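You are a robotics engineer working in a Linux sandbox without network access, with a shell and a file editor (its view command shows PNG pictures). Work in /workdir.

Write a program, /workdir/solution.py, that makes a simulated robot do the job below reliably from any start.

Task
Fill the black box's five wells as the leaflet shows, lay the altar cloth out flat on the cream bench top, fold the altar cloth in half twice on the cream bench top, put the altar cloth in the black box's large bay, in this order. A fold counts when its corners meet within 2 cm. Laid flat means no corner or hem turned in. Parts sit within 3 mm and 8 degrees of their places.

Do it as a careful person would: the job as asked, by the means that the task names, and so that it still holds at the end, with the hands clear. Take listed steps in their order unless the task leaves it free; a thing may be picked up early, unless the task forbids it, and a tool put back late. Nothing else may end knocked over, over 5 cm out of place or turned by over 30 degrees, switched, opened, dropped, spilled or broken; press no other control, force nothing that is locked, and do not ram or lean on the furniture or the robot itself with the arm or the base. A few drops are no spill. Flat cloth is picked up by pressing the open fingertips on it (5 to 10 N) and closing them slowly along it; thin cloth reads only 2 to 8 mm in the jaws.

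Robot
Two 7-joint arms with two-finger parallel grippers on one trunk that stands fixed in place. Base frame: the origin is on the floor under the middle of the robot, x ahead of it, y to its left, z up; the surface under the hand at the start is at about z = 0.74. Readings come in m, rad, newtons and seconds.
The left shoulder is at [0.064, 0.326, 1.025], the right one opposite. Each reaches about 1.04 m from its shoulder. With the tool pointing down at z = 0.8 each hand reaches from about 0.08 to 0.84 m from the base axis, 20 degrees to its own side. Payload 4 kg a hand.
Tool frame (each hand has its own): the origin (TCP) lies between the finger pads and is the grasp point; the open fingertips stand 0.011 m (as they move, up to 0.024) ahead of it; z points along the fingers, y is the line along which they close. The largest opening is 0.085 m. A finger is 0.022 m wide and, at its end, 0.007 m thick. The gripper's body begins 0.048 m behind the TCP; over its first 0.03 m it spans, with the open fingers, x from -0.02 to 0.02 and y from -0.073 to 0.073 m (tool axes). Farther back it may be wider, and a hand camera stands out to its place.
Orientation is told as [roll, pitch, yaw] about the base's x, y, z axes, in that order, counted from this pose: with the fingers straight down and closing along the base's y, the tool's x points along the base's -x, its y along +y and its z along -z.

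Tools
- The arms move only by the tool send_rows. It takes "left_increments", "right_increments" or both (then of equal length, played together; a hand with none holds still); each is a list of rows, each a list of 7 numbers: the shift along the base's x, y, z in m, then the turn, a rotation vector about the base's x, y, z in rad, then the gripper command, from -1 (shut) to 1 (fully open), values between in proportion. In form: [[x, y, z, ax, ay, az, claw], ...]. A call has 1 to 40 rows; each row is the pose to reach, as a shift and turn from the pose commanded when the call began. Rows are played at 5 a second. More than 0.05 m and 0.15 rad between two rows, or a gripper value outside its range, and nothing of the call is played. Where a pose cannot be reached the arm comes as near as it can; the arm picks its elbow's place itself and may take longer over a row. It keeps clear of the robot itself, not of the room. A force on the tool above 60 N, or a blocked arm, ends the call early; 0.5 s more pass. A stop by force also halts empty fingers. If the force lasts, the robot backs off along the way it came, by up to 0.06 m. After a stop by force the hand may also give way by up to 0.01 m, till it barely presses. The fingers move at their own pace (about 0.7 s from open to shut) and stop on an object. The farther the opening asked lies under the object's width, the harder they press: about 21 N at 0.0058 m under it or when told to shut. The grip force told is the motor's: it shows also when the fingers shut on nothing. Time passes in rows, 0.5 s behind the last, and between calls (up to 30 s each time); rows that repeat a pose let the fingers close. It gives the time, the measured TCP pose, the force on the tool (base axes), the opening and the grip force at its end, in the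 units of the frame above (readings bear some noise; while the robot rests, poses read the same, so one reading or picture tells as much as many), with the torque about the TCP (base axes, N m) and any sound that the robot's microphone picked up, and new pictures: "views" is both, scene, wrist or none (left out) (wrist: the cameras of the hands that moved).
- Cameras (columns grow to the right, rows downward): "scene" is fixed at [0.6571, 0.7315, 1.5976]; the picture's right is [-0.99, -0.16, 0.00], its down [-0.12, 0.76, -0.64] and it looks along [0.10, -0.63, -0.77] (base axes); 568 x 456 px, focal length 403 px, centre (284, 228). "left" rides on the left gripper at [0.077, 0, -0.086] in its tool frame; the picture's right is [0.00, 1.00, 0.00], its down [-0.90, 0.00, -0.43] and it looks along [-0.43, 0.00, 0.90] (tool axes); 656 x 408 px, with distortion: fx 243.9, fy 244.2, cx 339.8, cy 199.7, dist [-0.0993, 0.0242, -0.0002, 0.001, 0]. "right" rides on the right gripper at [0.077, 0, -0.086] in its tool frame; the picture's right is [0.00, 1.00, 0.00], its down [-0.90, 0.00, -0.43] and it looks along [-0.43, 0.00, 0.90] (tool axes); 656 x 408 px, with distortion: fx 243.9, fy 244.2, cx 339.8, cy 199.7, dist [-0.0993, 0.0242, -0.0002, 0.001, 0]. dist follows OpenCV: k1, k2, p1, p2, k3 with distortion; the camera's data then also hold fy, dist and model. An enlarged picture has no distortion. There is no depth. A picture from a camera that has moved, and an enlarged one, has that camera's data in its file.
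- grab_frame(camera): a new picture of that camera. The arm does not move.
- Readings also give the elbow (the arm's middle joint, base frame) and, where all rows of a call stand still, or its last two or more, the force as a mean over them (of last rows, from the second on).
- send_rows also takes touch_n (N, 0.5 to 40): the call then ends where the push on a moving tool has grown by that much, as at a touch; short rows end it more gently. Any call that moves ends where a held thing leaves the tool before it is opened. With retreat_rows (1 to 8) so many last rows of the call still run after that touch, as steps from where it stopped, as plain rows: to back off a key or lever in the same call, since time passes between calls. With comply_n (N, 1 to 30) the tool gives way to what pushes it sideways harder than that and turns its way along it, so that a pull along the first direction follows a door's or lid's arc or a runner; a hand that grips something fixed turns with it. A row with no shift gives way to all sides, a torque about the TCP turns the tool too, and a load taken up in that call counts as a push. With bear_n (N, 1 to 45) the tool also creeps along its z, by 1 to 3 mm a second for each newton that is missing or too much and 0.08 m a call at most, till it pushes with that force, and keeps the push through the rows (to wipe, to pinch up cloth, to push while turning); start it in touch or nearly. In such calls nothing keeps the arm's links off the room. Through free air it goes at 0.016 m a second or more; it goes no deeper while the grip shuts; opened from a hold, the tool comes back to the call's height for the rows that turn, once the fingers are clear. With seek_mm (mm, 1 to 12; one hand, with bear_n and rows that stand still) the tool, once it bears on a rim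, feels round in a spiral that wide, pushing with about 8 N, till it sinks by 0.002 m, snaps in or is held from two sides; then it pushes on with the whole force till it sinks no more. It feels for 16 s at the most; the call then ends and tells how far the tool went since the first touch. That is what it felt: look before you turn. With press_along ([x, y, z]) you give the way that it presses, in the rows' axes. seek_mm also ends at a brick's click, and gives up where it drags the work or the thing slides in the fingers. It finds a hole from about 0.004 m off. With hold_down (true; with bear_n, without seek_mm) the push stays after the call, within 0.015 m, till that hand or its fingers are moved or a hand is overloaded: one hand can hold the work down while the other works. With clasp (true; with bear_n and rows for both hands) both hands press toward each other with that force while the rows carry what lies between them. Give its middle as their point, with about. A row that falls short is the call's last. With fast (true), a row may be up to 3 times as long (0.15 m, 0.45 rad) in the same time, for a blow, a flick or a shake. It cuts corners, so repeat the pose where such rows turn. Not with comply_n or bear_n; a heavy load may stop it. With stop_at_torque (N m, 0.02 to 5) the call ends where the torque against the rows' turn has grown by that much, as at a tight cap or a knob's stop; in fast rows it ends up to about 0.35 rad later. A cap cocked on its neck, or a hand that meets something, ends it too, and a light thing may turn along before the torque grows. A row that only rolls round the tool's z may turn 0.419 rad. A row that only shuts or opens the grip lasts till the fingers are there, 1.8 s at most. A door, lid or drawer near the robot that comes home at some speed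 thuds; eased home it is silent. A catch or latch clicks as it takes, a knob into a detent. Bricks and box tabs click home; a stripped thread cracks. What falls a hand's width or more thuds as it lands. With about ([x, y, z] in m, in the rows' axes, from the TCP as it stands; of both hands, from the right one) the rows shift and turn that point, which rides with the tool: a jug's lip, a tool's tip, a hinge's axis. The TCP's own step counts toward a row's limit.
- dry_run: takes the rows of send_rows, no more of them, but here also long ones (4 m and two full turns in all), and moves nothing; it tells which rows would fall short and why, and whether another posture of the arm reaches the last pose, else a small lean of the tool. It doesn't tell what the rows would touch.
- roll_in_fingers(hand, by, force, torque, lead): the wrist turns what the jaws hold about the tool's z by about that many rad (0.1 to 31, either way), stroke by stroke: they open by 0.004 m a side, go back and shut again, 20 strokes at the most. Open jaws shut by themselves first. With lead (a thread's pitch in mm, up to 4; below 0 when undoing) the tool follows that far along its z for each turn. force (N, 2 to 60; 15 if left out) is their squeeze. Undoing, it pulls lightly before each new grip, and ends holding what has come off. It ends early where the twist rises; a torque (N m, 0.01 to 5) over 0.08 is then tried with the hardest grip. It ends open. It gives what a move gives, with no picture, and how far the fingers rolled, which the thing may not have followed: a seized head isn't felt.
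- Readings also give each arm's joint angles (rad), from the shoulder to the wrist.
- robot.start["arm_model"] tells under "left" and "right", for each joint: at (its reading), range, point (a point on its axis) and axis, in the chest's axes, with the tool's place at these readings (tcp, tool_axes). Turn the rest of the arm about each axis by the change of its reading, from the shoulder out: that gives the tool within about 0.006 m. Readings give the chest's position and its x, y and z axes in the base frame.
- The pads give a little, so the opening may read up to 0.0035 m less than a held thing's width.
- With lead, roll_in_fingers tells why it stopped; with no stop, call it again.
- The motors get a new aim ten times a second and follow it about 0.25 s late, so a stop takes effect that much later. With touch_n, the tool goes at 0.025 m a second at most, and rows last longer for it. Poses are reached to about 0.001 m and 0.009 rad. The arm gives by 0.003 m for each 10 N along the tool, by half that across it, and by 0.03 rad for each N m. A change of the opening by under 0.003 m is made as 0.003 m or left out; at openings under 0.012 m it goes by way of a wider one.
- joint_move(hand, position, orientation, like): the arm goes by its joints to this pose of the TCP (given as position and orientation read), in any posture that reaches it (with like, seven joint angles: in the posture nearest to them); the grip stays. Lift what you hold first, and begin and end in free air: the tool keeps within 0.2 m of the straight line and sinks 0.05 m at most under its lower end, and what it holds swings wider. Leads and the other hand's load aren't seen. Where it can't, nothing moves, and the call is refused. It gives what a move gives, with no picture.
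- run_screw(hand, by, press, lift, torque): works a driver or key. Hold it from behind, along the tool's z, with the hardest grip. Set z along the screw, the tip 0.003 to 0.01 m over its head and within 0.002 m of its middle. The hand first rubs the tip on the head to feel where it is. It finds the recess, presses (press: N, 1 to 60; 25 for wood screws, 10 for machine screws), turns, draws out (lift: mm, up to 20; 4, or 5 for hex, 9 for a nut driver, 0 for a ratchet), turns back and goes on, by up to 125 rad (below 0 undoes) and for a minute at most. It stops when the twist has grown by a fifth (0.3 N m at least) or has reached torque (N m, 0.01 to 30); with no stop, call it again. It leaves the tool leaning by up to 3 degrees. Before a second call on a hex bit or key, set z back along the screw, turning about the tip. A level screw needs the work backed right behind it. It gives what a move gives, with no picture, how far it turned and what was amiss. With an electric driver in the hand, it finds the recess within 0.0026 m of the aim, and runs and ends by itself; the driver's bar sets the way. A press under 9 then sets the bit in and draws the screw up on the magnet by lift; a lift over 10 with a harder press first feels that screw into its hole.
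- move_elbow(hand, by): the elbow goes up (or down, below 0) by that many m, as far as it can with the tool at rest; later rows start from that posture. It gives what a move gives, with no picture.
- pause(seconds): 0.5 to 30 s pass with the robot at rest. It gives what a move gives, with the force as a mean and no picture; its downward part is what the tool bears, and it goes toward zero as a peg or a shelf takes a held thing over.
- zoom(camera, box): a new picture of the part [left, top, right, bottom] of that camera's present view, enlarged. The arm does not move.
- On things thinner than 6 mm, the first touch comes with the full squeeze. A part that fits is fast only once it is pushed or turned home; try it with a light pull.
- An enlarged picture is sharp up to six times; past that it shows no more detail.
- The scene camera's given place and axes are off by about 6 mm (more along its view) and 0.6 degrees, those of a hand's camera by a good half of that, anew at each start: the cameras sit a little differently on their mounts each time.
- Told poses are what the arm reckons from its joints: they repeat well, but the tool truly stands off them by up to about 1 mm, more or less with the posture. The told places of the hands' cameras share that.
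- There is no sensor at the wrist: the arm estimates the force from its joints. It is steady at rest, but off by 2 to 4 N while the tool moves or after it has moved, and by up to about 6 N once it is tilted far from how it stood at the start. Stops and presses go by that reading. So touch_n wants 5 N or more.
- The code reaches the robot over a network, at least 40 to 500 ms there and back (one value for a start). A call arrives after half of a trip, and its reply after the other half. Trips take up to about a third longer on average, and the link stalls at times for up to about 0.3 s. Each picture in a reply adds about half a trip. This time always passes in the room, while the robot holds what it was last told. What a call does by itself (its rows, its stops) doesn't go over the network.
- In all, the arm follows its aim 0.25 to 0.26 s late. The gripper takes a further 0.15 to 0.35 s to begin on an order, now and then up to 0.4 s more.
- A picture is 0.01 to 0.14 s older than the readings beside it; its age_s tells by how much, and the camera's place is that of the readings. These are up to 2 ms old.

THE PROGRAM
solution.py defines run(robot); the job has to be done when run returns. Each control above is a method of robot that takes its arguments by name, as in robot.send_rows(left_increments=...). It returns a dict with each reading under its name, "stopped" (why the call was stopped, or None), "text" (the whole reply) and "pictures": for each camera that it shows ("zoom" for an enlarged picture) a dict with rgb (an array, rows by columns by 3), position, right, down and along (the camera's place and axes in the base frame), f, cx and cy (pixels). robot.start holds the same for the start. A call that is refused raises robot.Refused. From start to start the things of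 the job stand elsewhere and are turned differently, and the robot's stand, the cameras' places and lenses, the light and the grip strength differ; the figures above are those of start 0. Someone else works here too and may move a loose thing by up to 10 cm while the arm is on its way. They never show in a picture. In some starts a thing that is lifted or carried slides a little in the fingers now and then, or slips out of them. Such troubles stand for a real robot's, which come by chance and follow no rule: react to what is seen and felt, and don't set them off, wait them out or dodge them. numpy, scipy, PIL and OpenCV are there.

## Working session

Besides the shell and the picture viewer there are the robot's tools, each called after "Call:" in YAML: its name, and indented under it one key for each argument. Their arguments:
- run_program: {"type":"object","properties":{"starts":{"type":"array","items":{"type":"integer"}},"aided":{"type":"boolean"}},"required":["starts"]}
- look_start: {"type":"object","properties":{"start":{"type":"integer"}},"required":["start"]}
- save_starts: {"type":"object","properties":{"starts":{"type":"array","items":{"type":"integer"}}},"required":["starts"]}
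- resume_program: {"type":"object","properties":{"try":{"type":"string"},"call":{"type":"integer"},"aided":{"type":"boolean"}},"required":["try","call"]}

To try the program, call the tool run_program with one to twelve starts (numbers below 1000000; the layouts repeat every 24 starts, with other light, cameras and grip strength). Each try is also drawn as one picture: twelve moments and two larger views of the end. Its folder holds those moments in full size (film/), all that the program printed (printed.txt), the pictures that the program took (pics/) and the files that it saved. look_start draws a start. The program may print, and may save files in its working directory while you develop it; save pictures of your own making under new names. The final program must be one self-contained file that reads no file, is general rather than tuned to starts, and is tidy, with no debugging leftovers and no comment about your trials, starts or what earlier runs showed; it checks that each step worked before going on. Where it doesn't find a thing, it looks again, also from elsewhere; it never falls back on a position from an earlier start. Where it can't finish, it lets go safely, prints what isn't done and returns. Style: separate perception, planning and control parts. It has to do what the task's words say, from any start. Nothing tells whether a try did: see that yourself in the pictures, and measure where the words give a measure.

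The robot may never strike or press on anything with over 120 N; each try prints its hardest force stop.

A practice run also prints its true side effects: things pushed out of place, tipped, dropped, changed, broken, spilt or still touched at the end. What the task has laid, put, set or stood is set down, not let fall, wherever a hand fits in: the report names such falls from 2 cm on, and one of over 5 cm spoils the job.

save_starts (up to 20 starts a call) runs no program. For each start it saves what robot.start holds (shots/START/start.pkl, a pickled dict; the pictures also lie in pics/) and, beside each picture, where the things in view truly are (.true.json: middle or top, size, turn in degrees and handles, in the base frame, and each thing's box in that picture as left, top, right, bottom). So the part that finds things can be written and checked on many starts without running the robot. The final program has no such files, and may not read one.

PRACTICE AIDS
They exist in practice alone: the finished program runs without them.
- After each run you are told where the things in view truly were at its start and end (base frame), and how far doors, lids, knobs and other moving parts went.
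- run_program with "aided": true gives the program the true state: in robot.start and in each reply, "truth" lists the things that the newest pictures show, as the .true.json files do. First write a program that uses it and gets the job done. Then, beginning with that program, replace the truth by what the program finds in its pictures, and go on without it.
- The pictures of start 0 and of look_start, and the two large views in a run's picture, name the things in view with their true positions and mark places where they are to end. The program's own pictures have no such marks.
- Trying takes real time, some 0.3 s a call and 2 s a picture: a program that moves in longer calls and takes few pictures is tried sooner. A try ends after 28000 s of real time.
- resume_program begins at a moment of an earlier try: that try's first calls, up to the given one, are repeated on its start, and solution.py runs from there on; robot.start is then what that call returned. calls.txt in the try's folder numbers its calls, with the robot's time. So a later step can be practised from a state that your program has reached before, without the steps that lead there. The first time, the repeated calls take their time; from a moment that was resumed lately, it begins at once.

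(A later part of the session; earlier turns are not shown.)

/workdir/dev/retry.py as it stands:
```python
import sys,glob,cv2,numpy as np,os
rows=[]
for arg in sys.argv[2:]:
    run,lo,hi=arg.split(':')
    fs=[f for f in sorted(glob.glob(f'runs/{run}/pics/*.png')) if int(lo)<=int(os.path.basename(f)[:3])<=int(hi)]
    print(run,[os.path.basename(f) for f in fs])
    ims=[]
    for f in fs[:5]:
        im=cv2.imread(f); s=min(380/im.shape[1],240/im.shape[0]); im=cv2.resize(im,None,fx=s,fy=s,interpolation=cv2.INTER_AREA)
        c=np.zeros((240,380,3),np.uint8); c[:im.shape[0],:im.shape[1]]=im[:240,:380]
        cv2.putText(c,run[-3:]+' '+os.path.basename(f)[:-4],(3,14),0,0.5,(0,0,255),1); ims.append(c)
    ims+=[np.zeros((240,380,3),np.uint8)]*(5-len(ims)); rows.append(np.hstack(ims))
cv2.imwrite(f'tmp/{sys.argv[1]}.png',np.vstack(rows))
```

View /workdir/tmp/a.png

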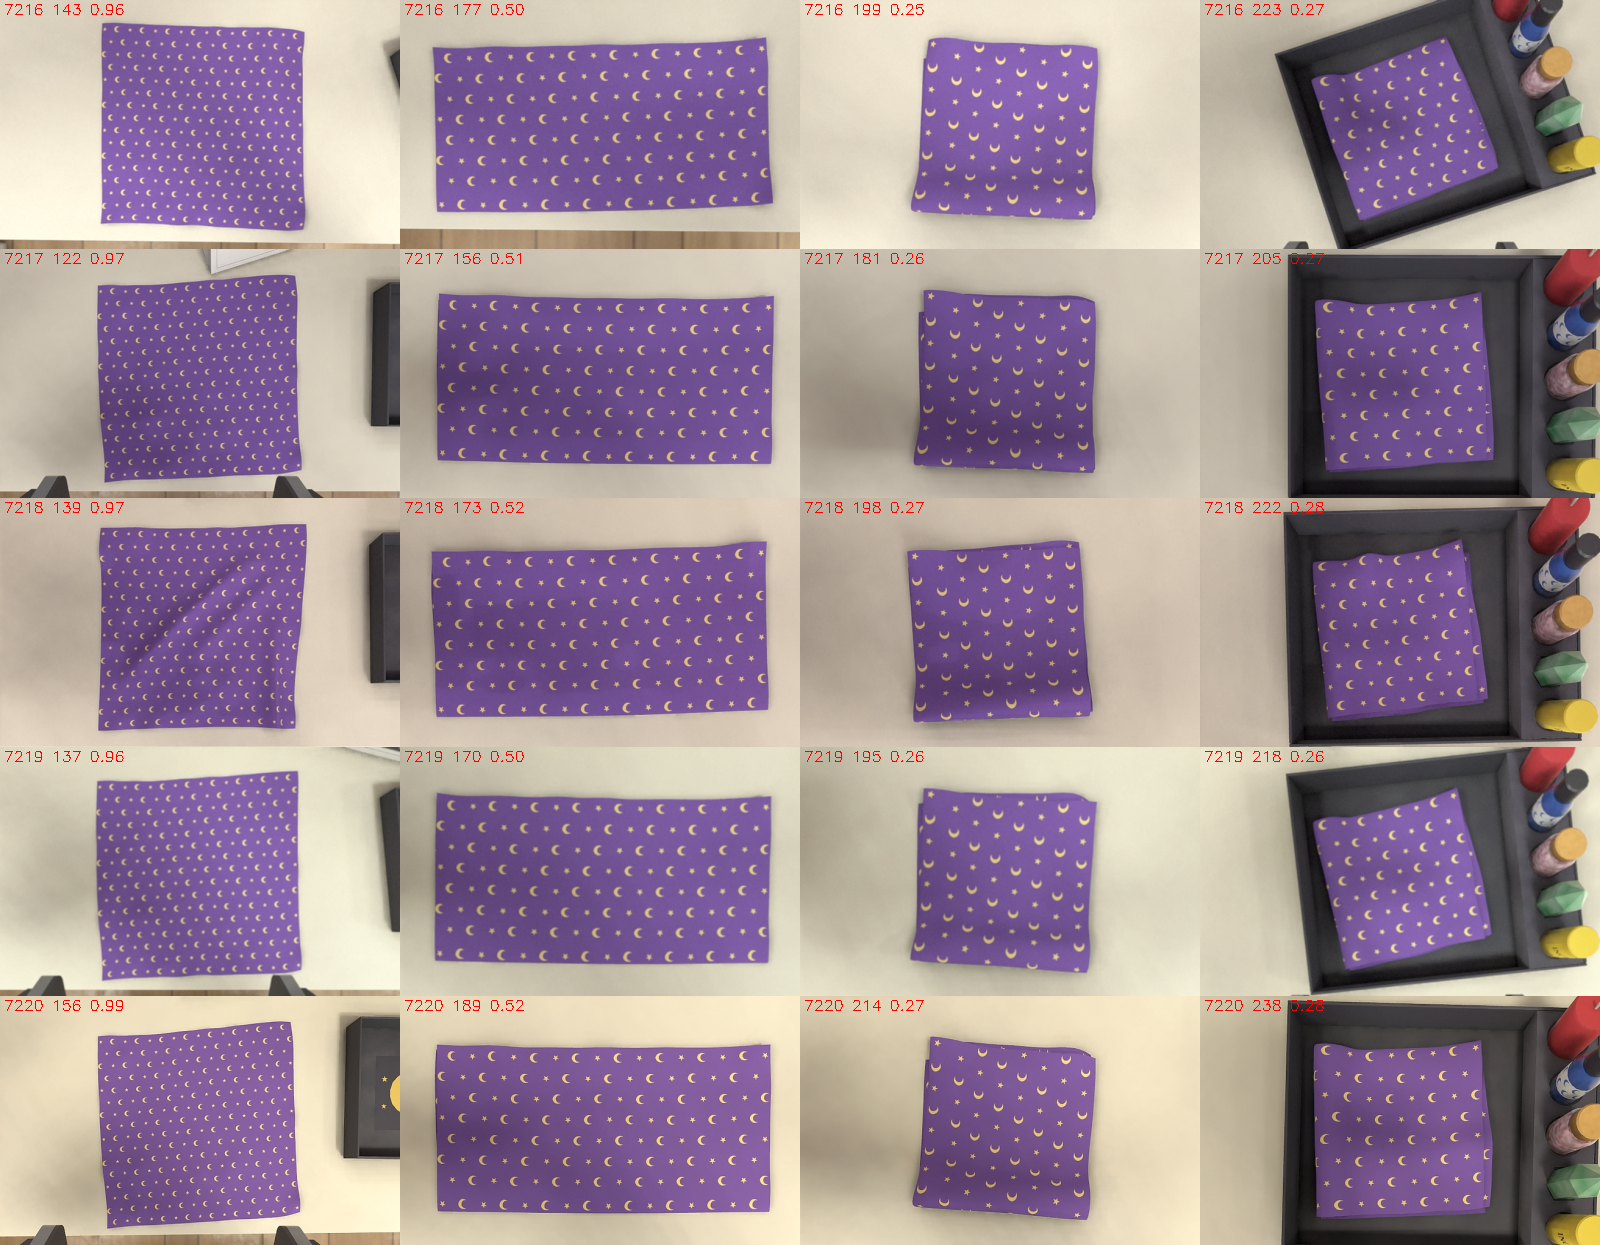

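View /workdir/tmp/b.png

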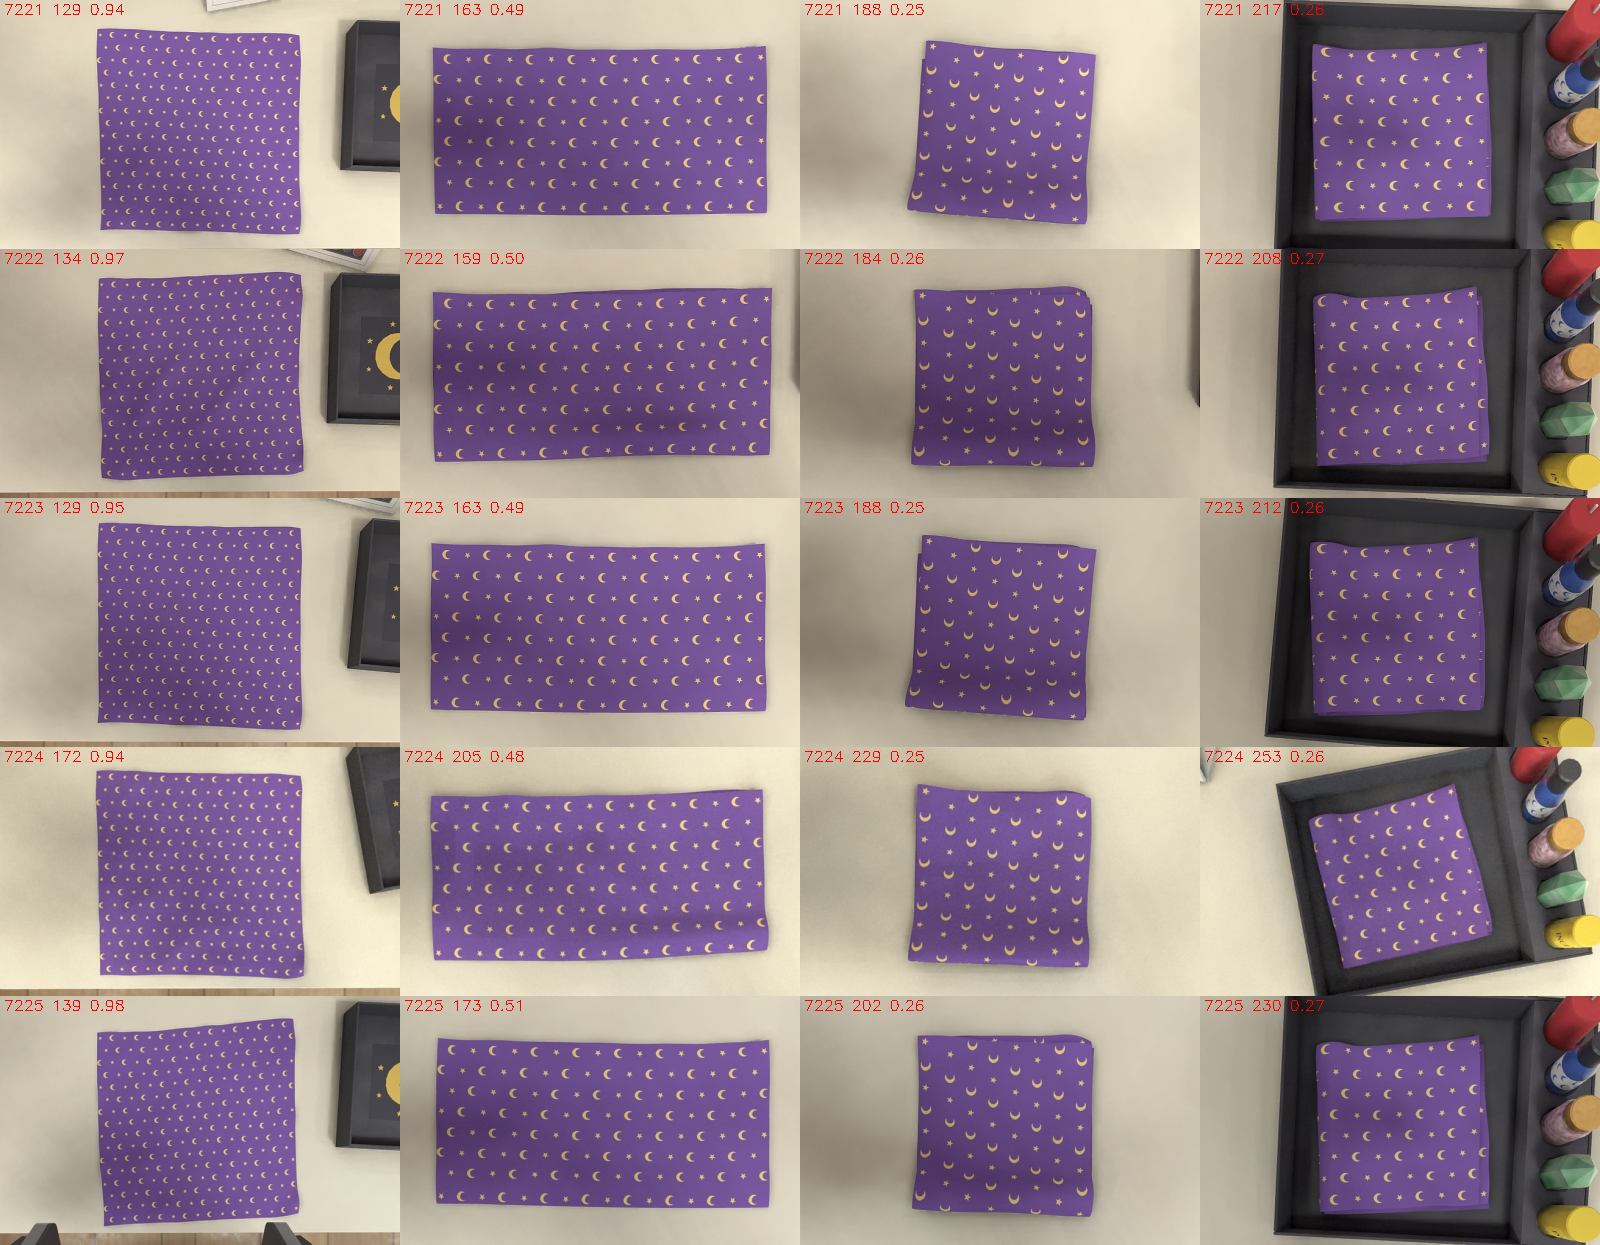

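```bash
cd /workdir && sed -n 22,36p runs/129_start7224/calls.txt | tr '\n' ';'; python3 dev/retry.py a 129_start7224:26:56
```

```text
22 51.9 s send_rows;23 52.0 s zoom;24 53.8 s send_rows;25 56.5 s send_rows;26 57.7 s send_rows;27 59.2 s send_rows;28 60.7 s send_rows;29 63.9 s joint_move;30 66.1 s send_rows;31 66.2 s grab_frame;32 69.0 s send_rows;33 69.1 s zoom;34 70.8 s send_rows;35 74.3 s send_rows;36 75.5 s send_rows;129_start7224 ['028_right.png', '031_zoom.png', '041_right.png', '044_zoom.png', '050_right.png']
```

View /workdir/tmp/a.png

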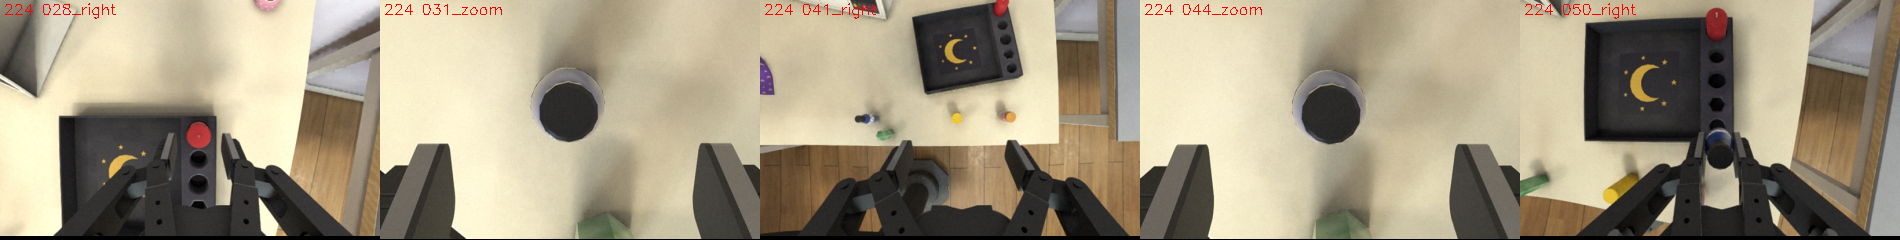

